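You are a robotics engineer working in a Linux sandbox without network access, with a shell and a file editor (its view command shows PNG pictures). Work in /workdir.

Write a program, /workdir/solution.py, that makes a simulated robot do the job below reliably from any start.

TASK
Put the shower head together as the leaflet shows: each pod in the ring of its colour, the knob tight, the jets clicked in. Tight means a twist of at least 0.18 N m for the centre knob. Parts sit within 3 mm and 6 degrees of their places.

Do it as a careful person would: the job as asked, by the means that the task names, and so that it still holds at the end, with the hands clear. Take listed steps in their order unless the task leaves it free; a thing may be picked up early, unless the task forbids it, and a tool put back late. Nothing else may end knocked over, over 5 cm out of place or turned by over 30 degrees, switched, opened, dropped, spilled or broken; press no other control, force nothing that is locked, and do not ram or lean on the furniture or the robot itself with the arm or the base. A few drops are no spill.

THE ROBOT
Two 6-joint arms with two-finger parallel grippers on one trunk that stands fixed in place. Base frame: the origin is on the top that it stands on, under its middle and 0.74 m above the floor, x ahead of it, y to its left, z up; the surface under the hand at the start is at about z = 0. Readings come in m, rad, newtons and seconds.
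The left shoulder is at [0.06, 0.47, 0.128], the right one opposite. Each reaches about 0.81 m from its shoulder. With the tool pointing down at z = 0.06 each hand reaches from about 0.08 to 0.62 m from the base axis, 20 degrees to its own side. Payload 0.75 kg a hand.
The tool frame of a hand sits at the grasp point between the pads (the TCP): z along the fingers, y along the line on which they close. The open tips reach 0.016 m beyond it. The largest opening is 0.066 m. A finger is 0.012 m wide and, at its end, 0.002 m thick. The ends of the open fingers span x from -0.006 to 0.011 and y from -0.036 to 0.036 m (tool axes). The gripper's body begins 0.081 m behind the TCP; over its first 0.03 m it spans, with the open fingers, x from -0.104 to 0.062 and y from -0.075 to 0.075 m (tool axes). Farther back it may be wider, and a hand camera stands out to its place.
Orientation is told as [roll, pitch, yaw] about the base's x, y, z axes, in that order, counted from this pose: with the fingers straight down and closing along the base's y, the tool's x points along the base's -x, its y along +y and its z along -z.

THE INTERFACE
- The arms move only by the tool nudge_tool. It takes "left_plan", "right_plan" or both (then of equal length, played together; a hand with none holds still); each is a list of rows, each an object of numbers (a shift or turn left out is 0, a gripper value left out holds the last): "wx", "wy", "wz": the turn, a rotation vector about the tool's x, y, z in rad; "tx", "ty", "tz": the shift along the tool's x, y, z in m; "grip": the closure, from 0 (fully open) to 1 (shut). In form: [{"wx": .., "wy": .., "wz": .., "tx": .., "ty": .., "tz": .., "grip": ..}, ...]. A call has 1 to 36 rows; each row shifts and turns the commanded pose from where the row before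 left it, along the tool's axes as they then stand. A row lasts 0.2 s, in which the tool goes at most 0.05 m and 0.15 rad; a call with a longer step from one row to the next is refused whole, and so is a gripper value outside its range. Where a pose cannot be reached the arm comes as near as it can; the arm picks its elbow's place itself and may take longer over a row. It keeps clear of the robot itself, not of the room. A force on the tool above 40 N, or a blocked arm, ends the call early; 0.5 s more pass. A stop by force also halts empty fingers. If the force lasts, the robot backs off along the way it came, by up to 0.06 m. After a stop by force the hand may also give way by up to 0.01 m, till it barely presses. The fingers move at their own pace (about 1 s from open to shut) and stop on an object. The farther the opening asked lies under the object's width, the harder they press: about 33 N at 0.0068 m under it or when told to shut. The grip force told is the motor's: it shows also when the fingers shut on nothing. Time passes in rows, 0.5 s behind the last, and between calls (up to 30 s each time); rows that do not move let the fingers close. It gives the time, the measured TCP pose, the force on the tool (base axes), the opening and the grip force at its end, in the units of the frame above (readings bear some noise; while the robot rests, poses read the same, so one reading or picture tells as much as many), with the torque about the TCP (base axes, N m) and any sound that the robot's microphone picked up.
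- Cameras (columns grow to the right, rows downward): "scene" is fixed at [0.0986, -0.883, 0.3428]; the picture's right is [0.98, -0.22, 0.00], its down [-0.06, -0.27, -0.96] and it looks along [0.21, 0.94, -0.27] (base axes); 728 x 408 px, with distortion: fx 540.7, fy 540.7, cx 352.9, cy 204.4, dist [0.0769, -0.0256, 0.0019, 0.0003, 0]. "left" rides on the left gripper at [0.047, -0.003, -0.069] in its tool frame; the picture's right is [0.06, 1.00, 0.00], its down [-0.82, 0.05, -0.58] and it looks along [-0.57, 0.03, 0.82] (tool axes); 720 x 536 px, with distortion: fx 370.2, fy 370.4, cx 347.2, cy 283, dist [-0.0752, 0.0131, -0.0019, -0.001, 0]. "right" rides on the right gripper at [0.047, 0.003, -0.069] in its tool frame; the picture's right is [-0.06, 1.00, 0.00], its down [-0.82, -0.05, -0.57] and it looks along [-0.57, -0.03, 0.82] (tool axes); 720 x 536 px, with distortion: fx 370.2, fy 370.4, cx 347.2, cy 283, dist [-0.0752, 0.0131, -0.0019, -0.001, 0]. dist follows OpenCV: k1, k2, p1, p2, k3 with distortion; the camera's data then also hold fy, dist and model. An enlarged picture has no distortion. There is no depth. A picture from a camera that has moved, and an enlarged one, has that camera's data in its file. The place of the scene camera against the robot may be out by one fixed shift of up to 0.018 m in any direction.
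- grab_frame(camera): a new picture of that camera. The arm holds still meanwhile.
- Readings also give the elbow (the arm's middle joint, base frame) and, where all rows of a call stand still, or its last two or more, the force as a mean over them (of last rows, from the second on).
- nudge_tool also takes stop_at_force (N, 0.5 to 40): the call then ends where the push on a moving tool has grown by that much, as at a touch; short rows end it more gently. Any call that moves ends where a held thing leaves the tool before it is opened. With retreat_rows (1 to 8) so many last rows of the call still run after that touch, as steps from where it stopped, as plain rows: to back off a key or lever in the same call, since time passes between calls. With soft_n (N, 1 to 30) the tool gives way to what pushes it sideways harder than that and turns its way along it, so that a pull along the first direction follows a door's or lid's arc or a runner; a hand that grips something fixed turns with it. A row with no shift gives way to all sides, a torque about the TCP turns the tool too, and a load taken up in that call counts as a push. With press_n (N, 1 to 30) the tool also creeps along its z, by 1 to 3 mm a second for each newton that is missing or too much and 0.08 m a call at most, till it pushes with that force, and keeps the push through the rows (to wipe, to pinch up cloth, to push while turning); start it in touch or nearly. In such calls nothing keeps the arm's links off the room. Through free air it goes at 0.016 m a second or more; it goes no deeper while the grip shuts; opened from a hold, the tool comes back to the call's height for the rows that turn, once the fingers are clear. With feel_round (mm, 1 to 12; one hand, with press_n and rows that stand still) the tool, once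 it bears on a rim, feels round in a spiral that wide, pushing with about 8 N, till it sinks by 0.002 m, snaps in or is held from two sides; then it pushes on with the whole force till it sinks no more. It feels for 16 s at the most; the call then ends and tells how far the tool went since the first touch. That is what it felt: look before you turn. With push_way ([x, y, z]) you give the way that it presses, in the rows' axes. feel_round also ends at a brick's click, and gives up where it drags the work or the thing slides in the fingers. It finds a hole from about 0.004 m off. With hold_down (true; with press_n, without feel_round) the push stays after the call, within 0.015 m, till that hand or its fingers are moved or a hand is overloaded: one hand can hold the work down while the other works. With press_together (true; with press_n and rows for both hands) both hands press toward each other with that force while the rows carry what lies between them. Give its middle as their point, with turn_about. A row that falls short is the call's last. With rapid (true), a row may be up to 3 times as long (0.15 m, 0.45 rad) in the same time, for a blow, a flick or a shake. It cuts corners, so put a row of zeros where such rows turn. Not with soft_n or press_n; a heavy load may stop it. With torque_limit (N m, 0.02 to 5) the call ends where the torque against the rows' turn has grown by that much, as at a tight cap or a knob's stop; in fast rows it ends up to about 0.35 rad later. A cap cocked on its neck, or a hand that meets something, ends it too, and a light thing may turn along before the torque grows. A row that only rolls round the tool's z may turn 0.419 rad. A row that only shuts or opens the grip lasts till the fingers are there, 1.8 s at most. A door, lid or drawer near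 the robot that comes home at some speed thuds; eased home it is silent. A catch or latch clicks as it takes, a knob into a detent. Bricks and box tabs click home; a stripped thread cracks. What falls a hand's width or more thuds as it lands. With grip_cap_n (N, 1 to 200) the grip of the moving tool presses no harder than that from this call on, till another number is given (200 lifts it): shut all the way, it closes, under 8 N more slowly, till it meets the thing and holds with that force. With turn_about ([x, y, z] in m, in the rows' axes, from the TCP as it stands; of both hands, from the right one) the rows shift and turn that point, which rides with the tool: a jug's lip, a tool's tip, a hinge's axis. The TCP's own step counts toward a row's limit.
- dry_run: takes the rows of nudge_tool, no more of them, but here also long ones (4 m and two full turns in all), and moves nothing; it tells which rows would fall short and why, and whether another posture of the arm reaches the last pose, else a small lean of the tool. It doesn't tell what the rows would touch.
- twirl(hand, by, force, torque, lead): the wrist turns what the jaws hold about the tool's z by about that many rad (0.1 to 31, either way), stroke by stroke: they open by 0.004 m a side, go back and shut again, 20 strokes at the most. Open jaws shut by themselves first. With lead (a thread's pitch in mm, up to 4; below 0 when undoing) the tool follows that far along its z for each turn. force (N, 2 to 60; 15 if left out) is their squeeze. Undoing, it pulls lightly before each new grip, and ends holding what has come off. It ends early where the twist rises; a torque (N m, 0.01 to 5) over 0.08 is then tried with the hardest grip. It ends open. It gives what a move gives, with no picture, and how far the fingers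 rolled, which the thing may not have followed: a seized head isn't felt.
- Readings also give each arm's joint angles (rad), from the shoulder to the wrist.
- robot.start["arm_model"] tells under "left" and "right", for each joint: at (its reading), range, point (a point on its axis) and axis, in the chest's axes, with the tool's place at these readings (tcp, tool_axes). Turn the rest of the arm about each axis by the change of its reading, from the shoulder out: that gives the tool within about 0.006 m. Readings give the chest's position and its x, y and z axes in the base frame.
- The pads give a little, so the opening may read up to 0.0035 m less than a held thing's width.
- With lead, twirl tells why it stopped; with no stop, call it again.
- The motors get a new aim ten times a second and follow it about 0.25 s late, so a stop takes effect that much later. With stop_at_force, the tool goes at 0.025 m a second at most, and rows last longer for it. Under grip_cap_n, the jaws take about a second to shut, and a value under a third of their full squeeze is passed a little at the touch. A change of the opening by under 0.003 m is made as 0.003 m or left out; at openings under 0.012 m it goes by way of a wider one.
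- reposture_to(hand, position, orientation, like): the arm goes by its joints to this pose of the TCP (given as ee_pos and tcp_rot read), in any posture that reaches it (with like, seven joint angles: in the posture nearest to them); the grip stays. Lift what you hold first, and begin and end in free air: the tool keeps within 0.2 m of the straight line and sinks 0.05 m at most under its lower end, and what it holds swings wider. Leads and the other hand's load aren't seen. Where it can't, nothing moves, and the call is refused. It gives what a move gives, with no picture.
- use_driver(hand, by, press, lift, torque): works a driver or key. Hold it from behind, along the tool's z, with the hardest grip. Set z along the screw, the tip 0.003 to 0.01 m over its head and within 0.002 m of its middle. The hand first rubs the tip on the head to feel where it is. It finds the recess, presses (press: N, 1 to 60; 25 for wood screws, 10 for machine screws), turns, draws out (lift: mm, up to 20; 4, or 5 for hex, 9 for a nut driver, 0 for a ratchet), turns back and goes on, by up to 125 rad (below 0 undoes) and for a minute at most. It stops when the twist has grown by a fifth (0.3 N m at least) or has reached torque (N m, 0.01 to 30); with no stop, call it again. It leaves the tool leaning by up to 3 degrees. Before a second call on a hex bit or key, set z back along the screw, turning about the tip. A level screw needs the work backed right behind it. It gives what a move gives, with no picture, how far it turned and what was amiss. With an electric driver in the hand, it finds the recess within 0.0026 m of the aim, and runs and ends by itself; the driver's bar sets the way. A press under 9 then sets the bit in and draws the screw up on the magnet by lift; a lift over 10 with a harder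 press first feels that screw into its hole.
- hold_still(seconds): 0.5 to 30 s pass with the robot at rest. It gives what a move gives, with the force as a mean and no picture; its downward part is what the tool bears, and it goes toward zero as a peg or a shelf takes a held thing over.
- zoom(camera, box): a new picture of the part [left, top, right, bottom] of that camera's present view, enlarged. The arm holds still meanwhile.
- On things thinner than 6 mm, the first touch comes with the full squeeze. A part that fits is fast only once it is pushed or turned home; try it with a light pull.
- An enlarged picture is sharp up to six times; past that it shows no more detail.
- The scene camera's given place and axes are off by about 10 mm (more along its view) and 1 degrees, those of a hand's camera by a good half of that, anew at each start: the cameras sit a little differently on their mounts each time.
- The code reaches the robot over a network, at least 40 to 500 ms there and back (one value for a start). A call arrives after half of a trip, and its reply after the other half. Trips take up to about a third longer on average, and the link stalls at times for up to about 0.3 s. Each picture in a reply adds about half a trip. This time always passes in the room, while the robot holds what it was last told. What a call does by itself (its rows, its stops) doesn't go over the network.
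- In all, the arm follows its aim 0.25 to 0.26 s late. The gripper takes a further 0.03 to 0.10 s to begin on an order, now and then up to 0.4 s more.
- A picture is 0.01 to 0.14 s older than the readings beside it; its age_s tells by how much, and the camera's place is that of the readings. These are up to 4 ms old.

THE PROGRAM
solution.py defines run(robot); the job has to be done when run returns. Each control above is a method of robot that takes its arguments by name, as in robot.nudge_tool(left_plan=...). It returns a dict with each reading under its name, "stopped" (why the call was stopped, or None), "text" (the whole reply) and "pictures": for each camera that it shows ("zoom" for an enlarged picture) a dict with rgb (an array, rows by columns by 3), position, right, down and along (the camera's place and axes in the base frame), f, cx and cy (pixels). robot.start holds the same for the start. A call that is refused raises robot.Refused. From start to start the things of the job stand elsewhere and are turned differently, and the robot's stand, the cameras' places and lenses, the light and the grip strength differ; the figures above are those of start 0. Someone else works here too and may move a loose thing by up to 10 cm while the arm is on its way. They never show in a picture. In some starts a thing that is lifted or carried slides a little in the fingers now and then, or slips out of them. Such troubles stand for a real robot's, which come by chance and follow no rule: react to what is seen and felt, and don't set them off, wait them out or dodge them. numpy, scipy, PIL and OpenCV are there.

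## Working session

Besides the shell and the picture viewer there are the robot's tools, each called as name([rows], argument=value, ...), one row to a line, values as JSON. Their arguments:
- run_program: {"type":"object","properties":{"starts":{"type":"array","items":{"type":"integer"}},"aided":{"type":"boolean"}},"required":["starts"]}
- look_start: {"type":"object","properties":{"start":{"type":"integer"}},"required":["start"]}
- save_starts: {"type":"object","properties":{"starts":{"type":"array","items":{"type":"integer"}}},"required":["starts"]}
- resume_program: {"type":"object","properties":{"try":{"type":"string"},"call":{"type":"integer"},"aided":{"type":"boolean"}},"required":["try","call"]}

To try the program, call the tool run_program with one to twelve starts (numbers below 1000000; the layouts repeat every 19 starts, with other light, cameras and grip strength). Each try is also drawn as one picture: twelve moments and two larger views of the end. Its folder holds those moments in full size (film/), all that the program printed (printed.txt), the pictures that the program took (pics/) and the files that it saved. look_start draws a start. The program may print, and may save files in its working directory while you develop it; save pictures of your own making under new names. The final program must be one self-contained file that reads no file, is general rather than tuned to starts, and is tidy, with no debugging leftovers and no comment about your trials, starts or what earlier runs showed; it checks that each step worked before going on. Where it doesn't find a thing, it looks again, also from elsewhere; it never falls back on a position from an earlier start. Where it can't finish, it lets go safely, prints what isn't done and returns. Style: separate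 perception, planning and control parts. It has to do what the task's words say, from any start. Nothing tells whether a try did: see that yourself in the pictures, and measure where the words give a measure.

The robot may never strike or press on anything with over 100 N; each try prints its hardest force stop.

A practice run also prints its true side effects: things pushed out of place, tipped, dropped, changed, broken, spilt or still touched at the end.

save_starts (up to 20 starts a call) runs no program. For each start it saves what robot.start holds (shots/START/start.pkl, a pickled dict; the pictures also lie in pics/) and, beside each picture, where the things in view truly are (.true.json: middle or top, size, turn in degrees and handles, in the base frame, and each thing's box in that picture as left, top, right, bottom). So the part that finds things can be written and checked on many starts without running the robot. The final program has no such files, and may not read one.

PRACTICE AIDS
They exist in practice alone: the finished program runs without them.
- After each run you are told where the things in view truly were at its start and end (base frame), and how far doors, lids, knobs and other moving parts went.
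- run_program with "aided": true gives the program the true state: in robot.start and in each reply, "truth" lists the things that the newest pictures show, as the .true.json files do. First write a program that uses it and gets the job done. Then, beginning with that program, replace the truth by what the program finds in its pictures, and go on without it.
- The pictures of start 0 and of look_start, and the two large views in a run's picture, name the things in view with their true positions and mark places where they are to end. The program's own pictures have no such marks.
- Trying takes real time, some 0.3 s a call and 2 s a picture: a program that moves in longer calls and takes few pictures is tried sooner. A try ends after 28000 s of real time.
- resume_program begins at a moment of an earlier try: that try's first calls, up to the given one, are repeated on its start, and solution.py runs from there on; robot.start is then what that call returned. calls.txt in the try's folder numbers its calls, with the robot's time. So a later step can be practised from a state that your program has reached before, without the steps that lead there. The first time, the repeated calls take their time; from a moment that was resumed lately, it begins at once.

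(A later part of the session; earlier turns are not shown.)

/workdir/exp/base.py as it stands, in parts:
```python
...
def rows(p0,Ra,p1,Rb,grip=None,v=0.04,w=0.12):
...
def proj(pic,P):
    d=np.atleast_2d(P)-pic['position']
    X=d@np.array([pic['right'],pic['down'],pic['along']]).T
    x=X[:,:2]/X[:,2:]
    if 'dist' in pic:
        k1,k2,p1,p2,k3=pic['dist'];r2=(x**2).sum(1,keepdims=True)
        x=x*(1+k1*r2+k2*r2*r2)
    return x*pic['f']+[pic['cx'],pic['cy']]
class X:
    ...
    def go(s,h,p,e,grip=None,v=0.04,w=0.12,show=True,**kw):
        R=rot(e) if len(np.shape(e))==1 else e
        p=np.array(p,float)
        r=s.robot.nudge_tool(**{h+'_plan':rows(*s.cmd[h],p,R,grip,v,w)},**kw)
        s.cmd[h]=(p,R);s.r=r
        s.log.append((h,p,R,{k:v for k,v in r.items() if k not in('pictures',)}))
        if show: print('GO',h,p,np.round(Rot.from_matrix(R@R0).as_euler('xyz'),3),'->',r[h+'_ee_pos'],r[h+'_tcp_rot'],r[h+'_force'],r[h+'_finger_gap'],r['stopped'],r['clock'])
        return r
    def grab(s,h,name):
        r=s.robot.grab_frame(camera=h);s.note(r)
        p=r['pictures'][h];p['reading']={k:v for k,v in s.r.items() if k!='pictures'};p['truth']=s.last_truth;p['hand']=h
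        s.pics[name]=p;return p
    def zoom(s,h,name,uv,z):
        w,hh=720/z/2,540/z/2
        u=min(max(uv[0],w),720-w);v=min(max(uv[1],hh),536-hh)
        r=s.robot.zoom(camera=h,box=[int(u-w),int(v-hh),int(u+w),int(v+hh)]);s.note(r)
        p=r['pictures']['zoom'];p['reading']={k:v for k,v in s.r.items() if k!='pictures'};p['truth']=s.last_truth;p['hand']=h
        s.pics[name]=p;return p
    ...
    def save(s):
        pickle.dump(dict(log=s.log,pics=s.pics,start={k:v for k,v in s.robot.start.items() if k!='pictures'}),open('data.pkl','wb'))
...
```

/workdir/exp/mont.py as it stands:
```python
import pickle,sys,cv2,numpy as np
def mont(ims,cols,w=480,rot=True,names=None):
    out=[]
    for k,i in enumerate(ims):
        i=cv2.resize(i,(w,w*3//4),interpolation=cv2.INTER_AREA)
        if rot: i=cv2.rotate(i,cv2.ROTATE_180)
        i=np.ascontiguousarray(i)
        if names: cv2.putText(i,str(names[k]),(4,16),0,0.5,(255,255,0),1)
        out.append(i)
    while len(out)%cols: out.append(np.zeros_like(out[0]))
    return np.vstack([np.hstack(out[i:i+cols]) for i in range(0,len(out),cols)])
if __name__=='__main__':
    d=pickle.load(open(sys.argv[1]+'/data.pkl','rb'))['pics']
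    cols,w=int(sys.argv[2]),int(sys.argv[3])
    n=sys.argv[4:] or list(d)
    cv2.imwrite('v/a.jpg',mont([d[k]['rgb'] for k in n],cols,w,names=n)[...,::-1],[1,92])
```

```bash
cd /workdir; cat > exp/kin.py <<'E'
import pickle,numpy as np
from scipy.spatial.transform import Rotation as Rot
from scipy.optimize import least_squares
np.set_printoptions(precision=2,suppress=True,linewidth=220)
AX=np.array([[0,0,1],[0,1,0],[0,1,0],[0,0,1],[0,1,0],[0,0,1.]])
PT=np.array([[0,0,0],[0,0,0],[.05955,0,.3],[.05955,0,.5],[.05955,0,.6],[.05955,0,.7]])
TCP=np.array([.05955,0,.7998])
def fk(q,h='right',full=False):
    s=1 if h=='right' else -1
    R=np.eye(3);t=np.array([.06,-.47*s,.128]);P=[];A=[]
    for j in range(6):
        a=AX[j]*[1,1,s];P.append(t+R@PT[j]);A.append(R@a)
        Rj=Rot.from_rotvec(a*q[j]).as_matrix()
        t=t+R@(PT[j]-Rj@PT[j]);R=R@Rj
    if full: return t+R@TCP,R,np.array(P),np.array(A)
    return t+R@TCP,R
def ik(p,R,q,h='right'):
    q=np.array(q,float)
    for i in range(20):
        pp,RR,P,A=fk(q,h,True)
        e=np.r_[p-pp,Rot.from_matrix(R@RR.T).as_rotvec()]
        J=np.hstack([np.cross(A,pp-P),A]).T
        q+=np.linalg.solve(J.T@J+1e-7*np.eye(6),J.T@e)
        if abs(e).max()<1e-6:break
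    return q
def q6(q): return np.array(q)[[0,1,3,4,5,6]]
def rot(e): return Rot.from_euler('xyz',e).as_matrix()@np.diag([-1.,1,-1])
def grav(q,h='right'):
    p,R,P,A=fk(q,h,True)
    c=[((P[1]+P[2])/2,0.8,1),((P[2]+P[3])/2,0.35,2),((P[3]+P[4])/2,0.4,3),(p-R[:,2]*0.16,0.15,4),(p-R[:,2]*0.1,0.5,5)]
    return np.array([sum(A[j]@np.cross(x-P[j],[0,0,-9.81*m]) for x,m,k in c if k>=j) for j in range(6)])
E
cat > /tmp/a.py <<'E'
import sys;sys.path.insert(0,'exp')
from kin import *
d=pickle.load(open('runs/004_start3/data.pkl','rb'))
prev=None
for n,p in d['pics'].items():
    r=p['reading'];q=ik(np.array(r['right_ee_pos']),rot(r['right_tcp_rot']),q6(r['right_joint angles']))
    qc=ik(*p['cmd'],q)
    if prev is not None and not n.startswith('step2'): print(n,'dq',np.round((q-prev)*1000,1),'lag',np.round((q-qc)*1000,1),'g',grav(q)[1:3],r['right_force'])
    prev=q
E
python3 /tmp/a.py | sed 's/  */ /g' | head -72
```

```text
pose_1 dq [-101.4 269.1 -394.5 164.3 373.4 -100.8] lag [ 2.4 -3.8 -1.2 1.7 2.7 -0.5] g [7.17 3.08] [-1.6, -1.2, 0.1]
pose_2 dq [ 229.5 -417.3 696.5 -420.4 -693.1 354.7] lag [ -5.9 28.2 -13.1 11.4 8.5 -9.8] g [5.38 3.07] [2.5, 3.2, -0.2]
pose_3 dq [ 41.8 59.5 -334.2 53.5 434.8 645.4] lag [ -0.5 -12.4 10.4 2.9 -5.6 -3.2] g [5.81 3.21] [-2.5, -2.9, -0.8]
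pose_4 dq [-296.1 115.7 13.9 394.3 -64.4 -365.3] lag [ 3.3 -13.4 6. 0.7 1.6 4.5] g [6.23 3.1 ] [-2.6, -0.8, 0.3]
pose_5 dq [ 116.7 -39.2 88.8 -188.8 -87.4 958.6] lag [-3. 28.3 -6.6 6.6 -0.5 -5.9] g [6.02 3.07] [4.3, 2.9, 0.0]
pose_6 dq [-176.7 -186.1 118.3 284.9 -45.6 -257.5] lag [ 0.8 24. -4.1 3.4 4.5 -1.8] g [5.26 3.2 ] [3.2, 2.6, 0.8]
pose_7 dq [ 173.8 173.4 -146.1 -286.2 58.7 -534. ] lag [ -1.8 -11.8 8.5 5.4 -2.9 6.7] g [6.02 3.12] [-3.2, -3.0, -1.0]
pose_8 dq [ 35.3 -35.3 -182.5 0.2 259.1 -668.7] lag [-3.8 29.6 4.9 5.6 0.6 0.8] g [5.95 3.21] [0.1, 0.8, -1.5]
pose_9 dq [ -6.5 64.9 122.4 -1.7 -239.4 -708. ] lag [ 3.4 -12.4 -3.5 3.9 -1.2 6.4] g [6.18 3.15] [-0.5, 0.2, 0.5]
pose_10 dq [ -2.3 374.7 -710.1 2. 649.4 -3.4] lag [ 2.2 -5.3 1.7 3.9 0.6 3.6] g [7.52 3.06] [-4.6, -4.3, -0.9]
pose_11 dq [ 1. -696.2 1136.1 -4.2 -1008.9 1.6] lag [-0. 24.6 -6.9 5.2 10.2 0.9] g [4.66 3.19] [3.3, 2.5, 0.6]
pose_12 dq [ 12.1 312.7 -399.3 4.8 352.2 -782.1] lag [ -3. -10.5 6. 6.5 -2. 5.3] g [6.12 3.13] [-3.5, -4.3, -0.5]
pose_13 dq [ 119.7 253.1 -569.1 -193.2 553.4 79.1] lag [-0.9 -6.3 2.1 2.9 0.1 -0.8] g [7.13 3.11] [-2.3, -3.6, -0.5]
pose_14 dq [-281.5 -423.4 842.1 466.2 -788.4 -360.4] lag [ 3. 25.7 -5. 2.7 3.5 6.3] g [5.3 3.11] [3.2, 2.0, 0.2]
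pose_15 dq [ 166.6 139.7 -225.5 -271.3 216.3 -617.4] lag [ -5.4 -11.4 6.5 8.2 -3.3 -0.6] g [5.97 3.12] [-2.4, -2.7, -0.5]
pose_16 dq [ 195.7 0.7 -50.3 -308.2 109.4 248.6] lag [-2.5 9.6 6.6 3.2 -2.1 -3. ] g [5.99 3.13] [-1.4, -1.5, -2.2]
pose_17 dq [-195.3 -7.5 72.3 303.6 -117.3 -852. ] lag [ 0.7 1.3 -2. 3.6 -0.3 1.6] g [5.92 3.1 ] [2.8, 1.5, 0.6]
pose_18 dq [ -32.5 -20.5 -225.5 0.6 276.2 1460.6] lag [ 1.4 25.7 0.9 4.2 2.5 -4.5] g [5.94 3.22] [-1.0, -0.5, -1.4]
pose_19 dq [ 9.2 -48.8 -83.3 0.9 129. 813.7] lag [ -4.4 20.5 16.2 5.1 -10.7 -5.9] g [5.71 3.21] [0.3, 0.2, -3.0]
pose_20 dq [ -11.1 107.9 225.5 1.1 -369.5 683.7] lag [ 0.2 -11.5 -4.4 6.2 5.9 -6.3] g [6.14 3.15] [0.5, 1.1, 1.9]
back_21 dq [ 10.2 6.6 -0.8 -2.4 0.9 -574.2] lag [ -2.5 -13.4 8.3 3.8 1.7 6.6] g [6.16 3.14] [-1.8, -1.3, -0.2]
back_22 dq [ 1.1 42.3 -12.9 -1. -0.1 -8.6] lag [-1.3 28.9 -4.7 2.8 1.6 -2.1] g [6.31 3.1 ] [3.9, 3.8, 0.5]
back_23 dq [ 6. -44. 20.6 0.4 -10.8 6.9] lag [ 4.7 -15.1 15.9 3.2 -9.1 4.8] g [6.15 3.13] [-3.7, -2.8, -0.8]
back_24 dq [ 0.9 43.8 -19.6 -0.2 9.9 1.9] lag [ 5.6 28.7 -3.7 3. 0.8 6.8] g [6.31 3.1 ] [3.3, 3.0, -0.2]
back_25 dq [ -7.2 -41.6 12.9 -0.8 -5.4 -9. ] lag [ -1.7 -12.9 9.2 2.2 -4.6 -2.2] g [6.17 3.14] [-3.5, -3.1, -0.6]
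back_26 dq [ -0.6 0.3 -17.9 1.2 9.5 -0.9] lag [ -2.3 -12.6 -8.7 3.4 4.9 -3.1] g [6.19 3.16] [0.4, 0.0, 1.1]
back_27 dq [ 1.4 21. 20.2 0.1 -11. 1.3] lag [-0.8 8.4 11.5 3.6 -6.1 -1.8] g [6.23 3.11] [-1.3, -1.3, -1.8]
back_28 dq [ -2.2 -18.2 -6.4 3.1 5.3 -4.9] lag [-3. -9.8 5. 6.7 -0.9 -6.7] g [6.18 3.14] [-1.9, -2.9, -0.4]
back_29 dq [ 9.5 37.6 -9. -8.8 3.4 13.7] lag [ 6.4 27.8 -3.9 -2.1 2.5 7. ] g [6.3 3.1] [3.7, 3.3, 0.2]
back_30 dq [ -9.5 -1.8 1.2 8.9 -0.3 -15.8] lag [-3.1 26. -2.7 6.7 2.2 -8.8] g [6.3 3.1] [3.5, 3.5, -0.4]
back_31 dq [ 6. -40.9 16.6 -0.5 -10.8 6. ] lag [ 2.9 -14.9 13.9 6.2 -8.6 -2.8] g [6.16 3.14] [-2.4, -1.7, 0.2]
back_32 dq [ -0.4 6.4 -12.3 0.7 11.9 -7.5] lag [ 2.4 -8.5 1.6 6.9 3.3 -10.3] g [6.19 3.14] [-1.6, -0.7, 0.4]
back_33 dq [ 0.1 -0.9 1.4 -0.2 -2.6 9.2] lag [ 2.6 -9.4 3. 6.7 0.7 -1.1] g [6.18 3.14] [-2.8, -2.4, 0.0]
step0_34 dq [-0.6 2.1 -0.6 -1.8 0.7 -0.1] lag [ 3.3 -9.9 6.6 4.8 -0.2 0.1] g [6.19 3.14] [-2.6, -2.0, -1.3]
step0_35 dq [-2. 4.9 -8.1 0.2 5.2 -2.1] lag [ 2.7 -7.6 2.6 5. 3.5 -0.6] g [6.21 3.14] [-1.2, -0.8, 0.8]
step0_36 dq [-1.3 -1.1 1.1 -0.2 -2. -1.2] lag [ 2.8 -11.3 7.8 4.8 0. -0.4] g [6.21 3.14] [-3.8, -1.8, -1.5]
step0_37 dq [-0.6 0.2 -1.7 0. 1.5 -0.6] lag [ 3.6 -13.7 10.3 4.8 -0.1 0.4] g [6.21 3.14] [-2.9, -2.4, 0.0]
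step0_38 dq [-2.2 3.6 -5.8 1.7 -2. -2.6] lag [ 2.8 -12.7 8.7 6.5 -3.7 -0.8] g [6.23 3.14] [-3.3, -2.9, -1.1]
step0_39 dq [-2.8 3.6 -6.9 0.2 5.2 -2.9] lag [ 1.3 -11.7 6. 6.7 -0. -2.3] g [6.25 3.15] [-2.7, -1.8, -0.7]
step0_40 dq [-2.6 2.4 -2.9 -0.2 -1.5 -2.6] lag [ 1.4 -14.5 11.7 6.5 -4.8 -2.2] g [6.26 3.15] [-3.2, -1.9, -0.8]
step0_41 dq [ -3. 5.9 -10.9 -0. 5. -0.9] lag [ 1.2 -13.8 9.3 6.5 -3.1 -0.4] g [6.29 3.15] [-3.7, -3.0, -1.3]
step0_42 dq [0. 0. 0. 0. 0. 0.] lag [-1.5 -8.6 0.8 6.5 0.2 -3.1] g [6.29 3.15] [-1.9, -1.0, -0.4]
step0_43 dq [ 0.6 1. 2.9 -1.6 1.3 -1. ] lag [-3.7 -2.3 -4.8 4.9 4.7 -6.9] g [6.29 3.15] [1.4, 0.8, 1.4]
step0_44 dq [0. 0. 0. 0. 0. 0.] lag [-5. 0.3 -9. 4.9 6.3 -8.2] g [6.29 3.15] [1.5, 0.9, 0.2]
step0_45 dq [ 2.7 -0.7 9.6 0.4 -5. 2.6] lag [-3.7 2.2 -3.6 5.3 2.9 -7. ] g [6.28 3.14] [1.6, 0.8, 0.8]
step0_46 dq [0.6 0.3 2.6 0.3 0.1 0.6] lag [-4.4 5.1 -5.1 5.6 4.5 -7.8] g [6.27 3.13] [2.3, 1.2, 0.8]
step0_47 dq [ 0.9 0.1 2. 0.2 -0.1 0.8] lag [-4.9 7.8 -7.3 5.8 6. -8.4] g [6.27 3.13] [2.1, 2.3, 1.5]
step0_48 dq [ 3.4 0.3 4.4 0.1 -3.7 1.3] lag [-3. 10.6 -7. 5.9 3.9 -8.4] g [6.27 3.13] [1.7, 1.3, 1.0]
step0_49 dq [ 1.6 -0.7 5.2 0.2 -2.6 1.5] lag [-2.8 12.5 -5.9 6.2 2.9 -8.3] g [6.26 3.12] [2.4, 1.8, 0.6]
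step0_50 dq [ 3.2 0.7 6.1 -1.4 -0.7 3.5] lag [-2.4 18.4 -8. 4.8 5.3 -7.6] g [6.25 3.11] [2.9, 3.1, 0.5]
step0_51 dq [ 3.1 -0.2 11.1 0.8 -4. 2.9] lag [-2.1 23.3 -5. 5.6 4.3 -7.5] g [6.24 3.1 ] [3.1, 2.6, -0.3]
step0_52 dq [-0.9 0. -0.4 0. 0.3 1.1] lag [ 2.6 13.1 10.9 5.6 -1.4 -0.9] g [6.24 3.1 ] [-1.3, -0.9, -1.7]
step1_53 dq [ 0.5 -0.1 -6.5 -0.8 -0.3 0.7] lag [ 1.4 10.8 7.9 4.8 -3.1 -1.8] g [6.25 3.11] [-1.7, -0.2, -1.3]
step1_54 dq [0. 0. 0. 0. 0. 0.] lag [-0.2 8.6 11.4 4.8 -4.4 -3.4] g [6.25 3.11] [-0.6, 0.0, -0.6]
step1_55 dq [-0.5 -0.2 -3.9 1.6 -0.1 -0.9] lag [-2.3 6.2 11. 6.5 -5.9 -6. ] g [6.26 3.11] [-1.2, -2.1, -1.1]
step1_56 dq [ 1.3 0.5 -7. -0.3 3.6 -0.6] lag [-2.7 4.5 7.5 6.1 -3.6 -8.2] g [6.26 3.12] [-1.8, -2.4, -1.7]
step1_57 dq [ 1.8 -1.1 -4.2 -0.4 1.2 2. ] lag [-2.4 1.2 7. 5.7 -3.8 -7.9] g [6.27 3.13] [-0.8, -1.3, -0.9]
step1_58 dq [ 1.7 0.4 -1. 0. 0.6 1.7] lag [-2.4 -0.5 9.5 5.7 -4.5 -7.8] g [6.27 3.13] [-1.8, -2.3, -0.9]
step1_59 dq [ 3.2 1.3 -9.3 -0.3 5. 3.4] lag [-2.3 -3.7 7.4 5.4 -2.2 -7.6] g [6.28 3.14] [-1.8, -2.7, -1.2]
step1_60 dq [ 1. -0.6 -6.9 1.5 2.3 2.6] lag [-4.6 -8.8 7.8 6.8 -2.7 -8.2] g [6.29 3.14] [-3.3, -2.1, -0.2]
step1_61 dq [0. 0. 0. 0. 0. 0.] lag [-1.4 -4.3 0.5 6.8 0.1 -5. ] g [6.29 3.14] [-0.5, -1.0, 0.0]
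step1_62 dq [-1.4 -0.1 0.1 0. -0. -1.4] lag [ 0.5 0. -6.6 6.8 2.8 -3.2] g [6.29 3.14] [-0.6, 1.2, -0.1]
step1_63 dq [-0.5 0. 2. -1.9 -0.8 -0. ] lag [ 1.6 2.3 -8.2 4.9 3.3 -1.6] g [6.29 3.14] [1.2, 0.8, 0.2]
step1_64 dq [-1.9 -0.4 4.8 0.5 -0.4 -2. ] lag [ 1.4 4.1 -7. 5.4 4.3 -1.9] g [6.28 3.14] [1.0, 1.5, 0.8]
step1_65 dq [-0.8 -0.2 5.1 0.6 0. -0.9] lag [ 2.2 6.2 -5.4 5.9 5.7 -1.2] g [6.27 3.13] [1.8, 2.0, 0.4]
step1_66 dq [-1.3 -0.2 4.5 -0. -4.3 -1.3] lag [ 2.6 8.1 -4.5 5.9 2.7 -0.9] g [6.27 3.13] [2.1, 2.5, 0.5]
step1_67 dq [-1.2 0.3 1.5 0.2 0.1 -1.3] lag [ 3. 10.7 -6.4 6.1 4.2 -0.5] g [6.27 3.12] [2.9, 1.3, -0.3]
step1_68 dq [-1. 0.4 5.9 -1.5 -1.2 -0.6] lag [ 3.7 13.3 -4. 4.6 4.4 0.5] g [6.26 3.12] [2.6, 1.7, 1.1]
step1_69 dq [-3.4 0.2 2. 0.2 -0.3 -3.4] lag [ 3.6 17.8 -8.9 4.8 6.7 0.4] g [6.26 3.11] [3.2, 3.1, 0.2]
step1_70 dq [-4.1 -1.8 11.6 0.2 -6.8 -4.2] lag [ 2.8 20.4 -4.2 5. 2.5 -0.5] g [6.24 3.1 ] [4.0, 2.7, 0.2]
step1_71 dq [ 1.6 1.2 -2. -0. 0.8 -0.4] lag [-2.2 12.9 7.6 5. -2. -7.5] g [6.25 3.1 ] [-0.6, 0.4, -1.8]
```

```bash
cd /workdir; cat > exp/cal.py <<'E'
import sys;sys.path.insert(0,'exp')
from kin import *
for run in ['runs/004_start3','runs/004_start0']:
    O=pickle.load(open(run+'/poses.pkl','rb'))
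    pl=O[-1]['plate'] if 'start3' in run else O[0]['plate']
    from collections import Counter
    print(Counter(tuple(o['plate']) for o in O))
    pl=Counter(tuple(o['plate']) for o in O).most_common(1)[0][0]
    O=[o for o in O if tuple(o['plate'])==pl and o['rms']<0.2 and not o['n'].startswith(('step1','step2'))]
    # nominal mount
    M=[];
    for o in O:
        R=rot(o['rot']);M.append(np.r_[R.T@(o['Cr']-o['pos']),Rot.from_matrix(R.T@o['Rr']).as_rotvec()])
    M=np.array(M);m=np.median(M,0);print('mount',m*1000,M.std(0)*1000)
    Rm=Rot.from_rotvec(m[3:]).as_matrix()
    for o in O:
        R=o['Rr']@Rm.T;o['qq']=ik(o['Cr']-R@m[:3],R,q6(o['q']));o['g']=grav(o['qq'])
    def res(v,mode):
        out=[]
        for o in O:
            q=o['qq']+v[:6]+(v[6:12]*o['g'] if mode>0 else 0)+(v[21:27]*np.tanh(o['g']/0.05) if mode>1 else 0)
            p,R=fk(q)
            C=p+R@(m[:3]+v[12:15])+np.r_[v[18:20],0];Rc=Rot.from_rotvec([0,0,v[20]]).as_matrix()@R@Rot.from_rotvec(v[15:18]).as_matrix()@Rm
            out.append(np.r_[(C-o['C'])*1000,Rot.from_matrix(Rc@o['R'].T).as_rotvec()*200])
        return np.r_[np.ravel(out),v[:6]*2,v[6:12]*10,v[12:15]*20,v[15:18]*10,v[18:20]*300,v[20]*20,v[21:]*5]
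    for mode in(0,1,2):
        s=least_squares(res,np.zeros(27),args=(mode,));v=s.x;r=s.fun[:6*len(O)].reshape(-1,6)
        print(mode,'off deg',np.degrees(v[:6]),'comp mrad/Nm',v[6:12]*1000,'mount',v[12:15]*1000,np.degrees(v[15:18]),v[18:21]*1000,'play',np.degrees(v[21:]))
        print('   rms pose',r[:20].std(0),'rest',r[21:].std(0))
E
python3 exp/cal.py
```

```text
Counter({(0.405, -0.175, 0.019): 91})
mount [  48.48    2.58  -69.16 -469.08 -497.25 1574.25] [0.13 0.16 0.16 0.69 0.72 0.72]
0 off deg [-0.52 -0.26  0.44  1.51 -0.17 -0.66] comp mrad/Nm [-0.  0.  0. -0.  0.  0.] mount [-6.5   1.93 -0.42] [-0.01 -0.35 -0.05] [ 1.33 -0.84  3.03] play [0. 0. 0. 0. 0. 0.]
   rms pose [0.16 0.14 0.12 0.13 0.11 0.04] rest [0.1  0.1  0.15 0.04 0.04 0.03]
1 off deg [-0.52 -0.08  0.32  1.51 -0.2  -0.67] comp mrad/Nm [ 0.   -0.3   0.44 -7.24 -5.19  0.  ] mount [-6.51  1.93 -0.78] [-0.01 -0.35 -0.05] [ 1.09 -1.02  2.95] play [0. 0. 0. 0. 0. 0.]
   rms pose [0.15 0.15 0.08 0.07 0.07 0.07] rest [0.1  0.1  0.15 0.04 0.04 0.03]
2 off deg [-0.52 -0.07  0.28  1.51 -0.2  -0.67] comp mrad/Nm [-0.   -0.29  0.41 -1.61 -5.04  0.  ] mount [-6.51  1.93 -0.78] [-0.01 -0.35 -0.05] [ 1.08 -1.02  3.04] play [-0.   -0.01  0.04 -0.04 -0.    0.  ]
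   rms pose [0.15 0.15 0.08 0.07 0.07 0.07] rest [0.1  0.1  0.15 0.04 0.04 0.03]
Counter({(0.401, -0.318, 0.019): 82, (0.373, -0.225, 0.019): 2})
mount [  48.48    2.52  -69.11 -469.24 -498.83 1574.46] [0.16 0.14 0.14 0.93 0.76 0.74]
0 off deg [ 0.84  0.09  0.01 -2.98  0.17  1.06] comp mrad/Nm [-0.  0.  0. -0.  0.  0.] mount [-8.19  1.28 10.37] [-0.48  0.32  0.02] [ 1.09  3.06 -2.89] play [0. 0. 0. 0. 0. 0.]
   rms pose [0.17 0.16 0.11 0.19 0.1  0.06] rest [0.09 0.1  0.09 0.05 0.04 0.03]
1 off deg [ 0.84  0.03  0.14 -2.98  0.18  1.05] comp mrad/Nm [ 0.    0.05 -0.55  8.69  0.17  0.  ] mount [-8.19  1.29 10.52] [-0.48  0.32  0.02] [ 1.27  3.15 -3.14] play [0. 0. 0. 0. 0. 0.]
   rms pose [0.18 0.16 0.1  0.14 0.06 0.08] rest [0.09 0.1  0.08 0.05 0.04 0.03]
2 off deg [ 0.84  0.02  0.13 -2.98  0.18  1.05] comp mrad/Nm [-0.    0.06 -0.58  5.15 -3.28  0.  ] mount [-8.18  1.3  10.53] [-0.48  0.32  0.02] [ 1.28  3.16 -3.11] play [0.   0.   0.02 0.03 0.03 0.  ]
   rms pose [0.18 0.16 0.1  0.14 0.06 0.08] rest [0.09 0.1  0.08 0.05 0.04 0.03]
```

```bash
cd /workdir
python3 - <<'E'
s=open('/workdir/exp/kin.py').read()
s=s[s.index('AX='):].replace("def rot(e): return Rot.from_euler('xyz',e).as_matrix()@np.diag([-1.,1,-1])\n","")
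open('/workdir/exp/base.py','a').write(s)
E
cat > exp/e3.py <<'E'
def run(robot):
    x=X(robot);h='right'
    x.go('left',[0.3,0.35,0.22],[0,0,0],show=False)
    rng=np.random.default_rng(0)
    def meas(r): return ik(np.array(r['right_ee_pos']),rot(r['right_tcp_rot']),q6(r['right_joint angles']))
    def play(qs,**kw):
        rr=[]
        for q in qs:
            p,R=fk(q);rr+=rows(*x.cmd[h],p,R);x.cmd[h]=(p,R)
        x.r=robot.nudge_tool(right_plan=rr,**kw);return x.r
    x.go(h,[0.40,-0.09,0.14],[0,0,0.8],show=False)
    out=[]
    for mode,(amp,nst) in enumerate([([14,50,26,14,18,14],1),([25,65,40,25,30,25],1),([25,65,40,25,30,25],3)]):
        lag=np.zeros(6)
        for k in range(6):
            P=np.array([0.405,-0.09,0.105])+rng.uniform(-1,1,3)*[0.02,0.02,0.003];R=rot([0,0,0.8+rng.uniform(-0.7,0.7)])
            qt=ik(P,R,meas(x.r))
            a=np.array(amp)*1e-3*[1,1,1,1,-1,1]
            s=''
            for it in range(4):
                qc=qt-lag
                r=play([qc-a,qc-a]+[qc-a*(1-(i+1)/nst) for i in range(nst)])
                q=meas(r);e=(np.array(r['right_ee_pos'])-P)*1000
                out.append((mode,k,it,q-qc,e));lag=q-qc
                s+=' '+str(np.round(e,1))
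            r=robot.hold_still(seconds=2);s+=' rest'+str(np.round((np.array(r['right_ee_pos'])-P)*1000,1))
            for dz in(3,6,12):
                r=play([ik(P-[0,0,dz/1000],R,qt)-lag]);s+=f' d{dz}'+str(np.round((np.array(r['right_ee_pos'])-P)*1000+[0,0,dz],1))
            print(mode,s,np.round(lag*1000,1))
    x.go(h,[0.33,-0.2,0.2],[0,0,0],show=False)
    x.go(h,[0.33,-0.2,0.12],[0,0,0],show=False)
    # the right gripper seen by the left camera
    x.go('left',[0.3,0.3,0.16],[0,0,-0.8],show=False)
    x.go('left',[0.33,0.12,0.10],[0,-0.8,-1.57],show=False)
    x.grab('left','g0');x.zoom('left','g0z',(350,290),1.6);x.zoom('left','g0zz',proj(x.pics['g0'],np.array([0.33,-0.2,0.13]))[0],4)
    x.go(h,[0.33,-0.2,0.12],[0,0,1.57],grip=0.7,show=False);robot.hold_still(seconds=1)
    x.zoom('left','g1z',(350,290),1.6);x.zoom('left','g1zz',proj(x.pics['g0'],np.array([0.33,-0.2,0.13]))[0],4)
    x.go('left',[0.25,0.25,0.2],[0,-0.8,-2.2],show=False);x.grab('left','mast')
    x.save()
E
cat exp/base.py exp/e3.py > solution.py
```

```text
(no output)
```

run_program(starts=[3])

```text
start 3: the program ran to its end; ended at 260 s after 159 calls; force stops 0; side effects: none; picture: runs/005_start3/film.png
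truly, at the start (base frame, m): clay bead pod middle [0.271, 0.093, 0.02], turned -173.0 degrees; mineral bead pod middle [0.199, 0.294, 0.008], turned 173.0 degrees; carbon bead pod middle [0.198, 0.253, 0.008], turned 152.0 degrees; flow limiter middle [0.326, 0.058, 0.02], turned -75.0 degrees; channel plate middle [0.295, 0.235, 0.02], turned 5.0 degrees; massage rotor middle [0.467, 0.183, 0.018], turned 30.0 degrees; spray plate middle [0.405, -0.175, 0.019], turned -90.0 degrees; jet nozzle middle [0.316, 0.093, 0.02], turned -90.0 degrees; jet nozzle middle [0.271, -0.126, 0.02], turned 73.0 degrees; jet nozzle middle [0.21, -0.159, 0.006], turned -90.0 degrees; jet nozzle middle [0.306, -0.246, 0.02], turned 6.0 degrees; centre knob middle [0.344, -0.317, 0.021], turned -58.0 degrees; shower head body middle [0.354, -0.02, 0.044], turned -90.0 degrees; shower head parts board middle [0.36, -0.02, 0.015], turned -90.0 degrees; shower head leaflet middle [0.617, -0.031, 0.133], turned -90.0 degrees; small yellow t-shirt middle [0.295, 0.467, 0.03], its own corners (two of the hem, then the upper outer ends) [[0.241, 0.451, 0.001], [0.254, 0.513, 0.001], [0.277, 0.562, 0.001], [0.34, 0.449, 0.001]], the middle of its top edge [0.283, 0.518, 0.033], 21% lying open
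truly, at the end (base frame, m): clay bead pod middle [0.271, 0.093, 0.02], turned -173.0 degrees; mineral bead pod middle [0.199, 0.294, 0.008], turned 173.0 degrees; carbon bead pod middle [0.198, 0.253, 0.008], turned 152.0 degrees; flow limiter middle [0.326, 0.058, 0.02], turned -75.0 degrees; channel plate middle [0.295, 0.235, 0.02], turned 5.0 degrees; massage rotor middle [0.467, 0.183, 0.018], turned 30.0 degrees; spray plate middle [0.405, -0.175, 0.019], turned -90.0 degrees; jet nozzle middle [0.316, 0.093, 0.02], turned -90.0 degrees; jet nozzle middle [0.271, -0.126, 0.02], turned 73.0 degrees; jet nozzle middle [0.21, -0.159, 0.006], turned -90.0 degrees; jet nozzle middle [0.306, -0.246, 0.02], turned 6.0 degrees; centre knob middle [0.344, -0.317, 0.021], turned -58.0 degrees; shower head body middle [0.354, -0.02, 0.044], turned -90.0 degrees; shower head parts board middle [0.36, -0.02, 0.015], turned -90.0 degrees; small yellow t-shirt middle [0.295, 0.467, 0.03], its own corners (two of the hem, then the upper outer ends) [[0.241, 0.451, 0.001], [0.254, 0.513, 0.001], [0.277, 0.562, 0.001], [0.34, 0.449, 0.001]], the middle of its top edge [0.283, 0.518, 0.033], 21% lying open; shower head leaflet middle [0.617, -0.031, 0.133], turned -90.0 degrees
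-1.5] d6[-0.8  0.5 -0.1] d12[-1.3  0.8 -0.5] [-4.9 -9.8 -7.2 -2.4  1.7 -6. ]
0  [-1.3  0.8  1.7] [-0.3  0.1 -0.7] [ 0.4  0.  -0.1] [-0.1 -0.5 -0. ] rest[-0.7 -0.8 -1.3] d3[-1.9 -0.2 -4.5] d6[-1.7  0.3 -1.8] d12[-0.7  1.4 -0.6] [ -1.8 -14.7  -1.8  -2.9  -1.9  -6.6]
1  [ 1.8 -0.1  7.9] [0.2 0.7 0.4] [-0.1 -0.5 -0.3] [-0.1  0.3 -0.1] rest[-0.5  0.3 -0.9] d3[-0.7  0.2 -3. ] d6[-0.4  0.6 -0.6] d12[-0.5  0.4 -0.5] [ -1.  -12.6  -5.   -3.    0.2   1.1]
1  [ 0.7  0.1 -0.4] [-0.4  0.6  0.2] [-0.3 -0.9  0.2] [ 0.2  1.  -0.1] rest[ 0.1  1.1 -0.6] d3[-0.7 -0.1 -1.9] d6[-0.7  0.2 -1.2] d12[-0.7  0.2 -0.6] [ -0.5  -6.4 -15.1  -2.3   8.    1.4]
1  [-0.2 -1.  -0.5] [-0.3  0.6  0.8] [0.8 0.2 0.1] [ 0.2  0.  -0.4] rest[ 0.2 -0.1 -1. ] d3[-0.4 -0.6 -0.8] d6[-0.1 -0.2 -1.2] d12[-0.4 -0.6 -0.5] [ -1.8  -4.8 -18.6  -1.   10.5  -7.6]
1  [ 0.3 -0.5 -0.4] [-0.7  0.2 -0.9] [ 0.8 -0.1  1.2] [-0.2 -0.5  0.1] rest[-0.3 -0.4 -0.2] d3[-0.8  0.5 -0.4] d6[-0.5  1.4 -0. ] d12[-1.2  0.6 -0.7] [ -2.2  -6.8 -15.   -3.    9.4  -4.1]
1  [ 0.4  0.3 -0.4] [-1.2 -0.2  0.5] [ 0.6 -1.  -1.2] [0.1 1.1 0.2] rest[ 0.   1.2 -0.3] d3[-0.7  0.6 -0.1] d6[-0.7  0.6  0.1] d12[-0.7  0.6  0.3] [-3.4 -9.3 -8.   0.9 -0.1 -7.6]
1  [-0.9 -0.   0.8] [ 0.8 -1.1 -1. ] [-0.5  0.6  0.3] [ 0.4 -0.2  0.3] rest[ 0.5  0.1 -1.2] d3[ 0.   0.8 -1. ] d6[-0.2  0.8 -0.6] d12[-0.5  0.1 -0.4] [ -2.2 -10.9  -7.1  -4.3   2.   -6. ]
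2  [2.  0.9 7.8] [-0.2 -0.9 -0.8] [-0.5 -0.   0.5] [ 0.3 -0.2  0.8] rest[ 0.  -0.6 -0.3] d3[-0.4 -0.3 -2.3] d6[-0.7  0.6 -0.8] d12[-0.4  1.1 -0.5] [ -2.7 -14.4  -2.7  -0.4  -0.3  -7.3]
2  [-0.6  0.4 -0.2] [ 1.4 -0.6 -0.3] [-1.4  0.4 -0.9] [ 0.4 -0.8  0.4] rest[ 0.2 -0.9 -0. ] d3[ 0.1 -0.   0.1] d6[ 0.   0.6 -0.1] d12[-0.2  1.1  0.2] [ -3.8 -16.    3.6  -0.4  -5.1  -2.8]
2  [ 0.6 -0.5 -0.3] [-0.1  0.6  0.3] [-0.4  0.7 -1.1] [ 1.1 -0.8  1.9] rest[ 1.  -0.6  1.5] d3[-1.2  0.3 -2.2] d6[-1.1  0.8 -1.6] d12[-1.5  0.3 -1.1] [ -3.8 -12.3  -5.7  -4.    0.9  -8.1]
2  [-0.5  0.2  0.5] [-0.7 -0.1 -1.5] [ 0.6 -0.2 -0.3] [-0.9  0.9  1.2] rest[-0.8  1.1  0.6] d3[-0.8  1.2 -0.1] d6[-0.9  1.4 -0.4] d12[-1.2  0.6 -0.4] [ -2.5 -14.5  -1.1   0.1  -2.2  -2.7]
2  [-0.  -1.5 -0.1] [ 0.3  1.1 -0.8] [ 1.1 -0.3  0.4] [-0.6 -0.3 -0.2] rest[-0.7 -0.4 -0.7] d3[-1.1 -0.4 -4.9] d6[-1.4 -0.1 -2.1] d12[-0.7  0.9 -0.1] [ -3.8 -14.2   0.8  -1.8  -3.1  -7.9]
2  [0.3 1.3 0.3] [ 0.4 -1.3  0.4] [-0.1  0.1 -0.7] [-0.9  1.6 -0.7] rest[-1.4  1.6 -2.7] d3[-2.4  1.5 -2.2] d6[-2.3  1.3 -1.1] d12[-2.1  1.4 -0.2] [  0.7 -10.5  -3.5  -6.3  -3.1  -0.5]
```

```bash
cd /workdir; python3 exp/mont.py runs/005_start3 3 600 g0 g0z g0zz g1z g1zz mast; head -5 runs/005_start3/printed.txt | cut -c1-250; cat > /tmp/a.py <<'E'
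import sys;sys.path.insert(0,'exp')
from kin import *
d=pickle.load(open('runs/004_start3/data.pkl','rb'))
Q=[];Q2=[];
for n,p in d['pics'].items():
    r=p['reading'];Q.append(ik(np.array(r['right_ee_pos']),rot(r['right_tcp_rot']),q6(r['right_joint angles'])));Q2.append(q6(r['right_joint angles']))
Q=np.array(Q);Q2=np.array(Q2)
for X in(Q,Q2):
  for j in range(6):
    ts=np.arange(1.1,2.5,0.0005)*1e-3
    c=[abs(np.exp(2j*np.pi*X[:,j]/t).mean()) for t in ts];print(j,'%.4f %.2f'%(ts[np.argmax(c)]*1000,max(c)),end=' | ')
  print()
print((Q-Q2).std(0)*1000)
E
python3 /tmp/a.py
```

```text
0  [ 1.9 -0.2  8.6] [ 0.7 -0.6  0.9] [-1.7 -0.3 -3.2] [0.6 0.3 2.7] rest[0.2 0.6 2.3] d3[-0.2  0.1 -0.9] d6[-0.1  0.7 -1.1] d12[-0.5  0.9 -1.1] [ -2.9 -11.3 -10.2  -1.   10.7  -5.3]
0  [ 0.9  1.3 -0.8] [-0.8 -0.3 -2.9] [0.5 0.1 1.1] [-0.4 -1.3 -1.5] rest[-0.6 -0.9 -2.3] d3[-1.1 -0.4  0.7] d6[-0.   0.6  2.5] d12[0.3 1.1 3.2] [-2.3 -8.3 -1.2 -3.8  1.1 -1.3]
0  [0.7 1.4 3.3] [ 0.9 -0.7 -0.1] [-1.3  0.6 -1.9] [ 0.4 -1.6  1.6] rest[-0.  -1.4  0.6] d3[-1.3  0.6 -0.8] d6[-0.5  2.   0. ] d12[-0.6  1.9  0.3] [ -3.2 -14.5  -0.   -4.3  -0.3   1.1]
0  [-0.3  1.9  1.8] [ 0.8  0.1 -1. ] [-0.4 -0.5  0.4] [-0.5 -0.2 -1.5] rest[-0.9  0.2 -2.9] d3[-1.3 -0.  -3.1] d6[-0.3  0.6 -0.4] d12[-0.2  0.7 -0.2] [ -1.5 -12.5  -2.8  -3.3   0.1  -3.6]
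0  [0.3 0.1 0.3] [1.2 0.1 0.1] [-0.9 -0.4  0. ] [ 1.1 -0.6 -0.5] rest[ 0.9 -0.5 -1.1] d3[-1.3  0.4 -1.5] d6[-0.8  0.5 -0.1] d12[-1.3  0.8 -0.5] [-4.9 -9.8 -7.2 -2.4  1.7 -6. ]
0 2.4920 0.24 | 1 2.3020 0.35 | 2 2.1865 0.28 | 3 1.5240 0.34 | 4 1.5890 0.34 | 5 1.6895 0.28 | 
0 1.7450 0.50 | 1 2.3265 0.77 | 2 2.3435 0.61 | 3 2.0000 0.93 | 4 2.3405 0.51 | 5 2.3420 0.65 | 
[0.62 0.77 0.96 0.77 1.05 1.02]
```

View /workdir/v/a.jpg

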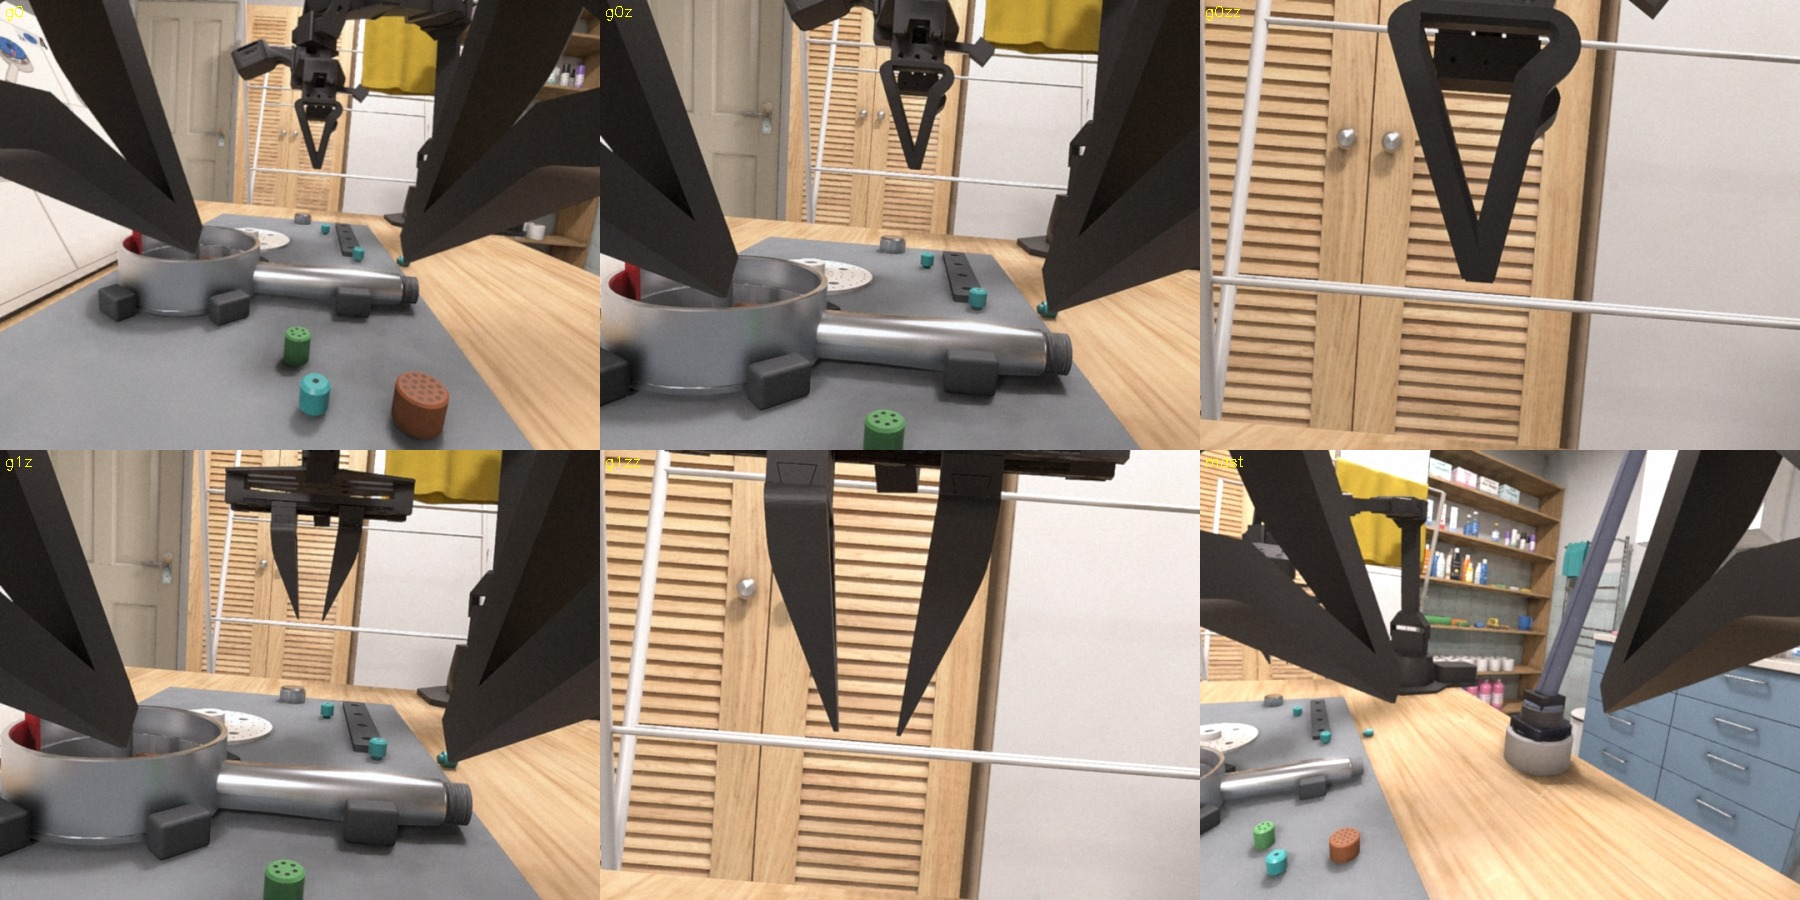

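```bash
cd /workdir; cat > /tmp/a.py <<'E'
import sys;sys.path.insert(0,'exp')
from kin import *
for run in('004_start3','004_start0'):
    d=pickle.load(open(f'runs/{run}/data.pkl','rb'))
    L=[];T=[]
    for n,p in d['pics'].items():
        r=p['reading'];q=ik(np.array(r['right_ee_pos']),rot(r['right_tcp_rot']),q6(r['right_joint angles']));qc=ik(*p['cmd'],q)
        pp,RR,P,A=fk(q,'right',True);J=np.hstack([np.cross(A,pp-P),A]).T
        if n.startswith('pose'): continue
        L.append(q-qc);T.append(J.T@np.r_[r['right_mean force'],r['right_moment']])
    L=np.array(L);T=np.array(T)
    for j in range(6):
        k=np.polyfit(L[:,j],T[:,j],1);print(j,'kp %.1f lag0 %.1f corr %.2f range %.1f %.1f'%(k[0],-k[1]/k[0]*1000,np.corrcoef(L[:,j],T[:,j])[0,1],L[:,j].min()*1000,L[:,j].max()*1000))
E
python3 /tmp/a.py; cat > /tmp/b.py <<'E'
import sys;sys.path.insert(0,'exp')
from kin import *
import cv2
d=pickle.load(open('runs/005_start3/data.pkl','rb'))['pics']
# orthographic-like rectification on the plane through the right TCP
out=[]
for n,half,ax in(('g0z',0.13,0),('g0zz',0.045,0),('g1zz',0.045,1)):
    p=d[n];r=p['reading'];P=np.array(r['right_ee_pos']);R=rot(r['right_tcp_rot'])
    u=np.linspace(-half,half,600);zc=-0.08 if half>0.1 else -0.02
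    U,V=np.meshgrid(u,u+zc)
    W=P+U[...,None]*R[:,ax]+V[...,None]*R[:,2]+(np.array([0,0.033,0]) if ax==0 else 0)
    X=(W-p['position'])@np.array([p['right'],p['down'],p['along']]).T
    m=(X[...,:2]/X[...,2:]*p['f']+[p['cx'],p['cy']]).astype(np.float32)
    im=cv2.remap((255*(p['rgb']/255.)**0.6).astype(np.uint8),m[...,0],m[...,1],cv2.INTER_CUBIC)
    st=0.02 if half>0.1 else 0.01
    for g in np.arange(-0.3,0.3,st):
        k=int(round((g+half)/2/half*599));cv2.line(im,(k,0),(k,599),(0,255,255),1);cv2.putText(im,'%d'%round(g*1000),(k+2,12),0,0.4,(255,0,0))
        k=int(round((g-zc+half)/2/half*599));cv2.line(im,(0,k),(599,k),(0,255,255),1);cv2.putText(im,'%d'%round(g*1000),(2,k-2),0,0.4,(255,0,0))
    out.append(im);print(r['right_finger_gap'])
cv2.imwrite('v/a.jpg',np.hstack(out)[...,::-1])
E
python3 /tmp/b.py
```

```text
0 kp 22.6 lag0 -1.5 corr 0.56 range -5.0 6.4
1 kp -1.7 lag0 80.0 corr -0.05 range -15.1 28.9
2 kp 117.2 lag0 1.0 corr 0.91 range -9.6 15.9
3 kp -2.7 lag0 7.9 corr -0.07 range -2.1 6.9
4 kp -84.1 lag0 0.5 corr -0.67 range -9.1 8.7
5 kp 1.0 lag0 -1.1 corr 0.20 range -10.3 7.0
0 kp 23.7 lag0 -1.4 corr 0.78 range -5.6 3.8
1 kp -3.8 lag0 38.1 corr -0.12 range -15.2 25.6
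2 kp 105.8 lag0 0.6 corr 0.86 range -15.6 13.7
3 kp -0.6 lag0 34.3 corr -0.02 range -0.6 9.1
4 kp -37.2 lag0 0.8 corr -0.37 range -7.5 13.0
5 kp 2.0 lag0 -9.9 corr 0.26 range -13.4 0.2
0.0661
0.0661
0.0197
```

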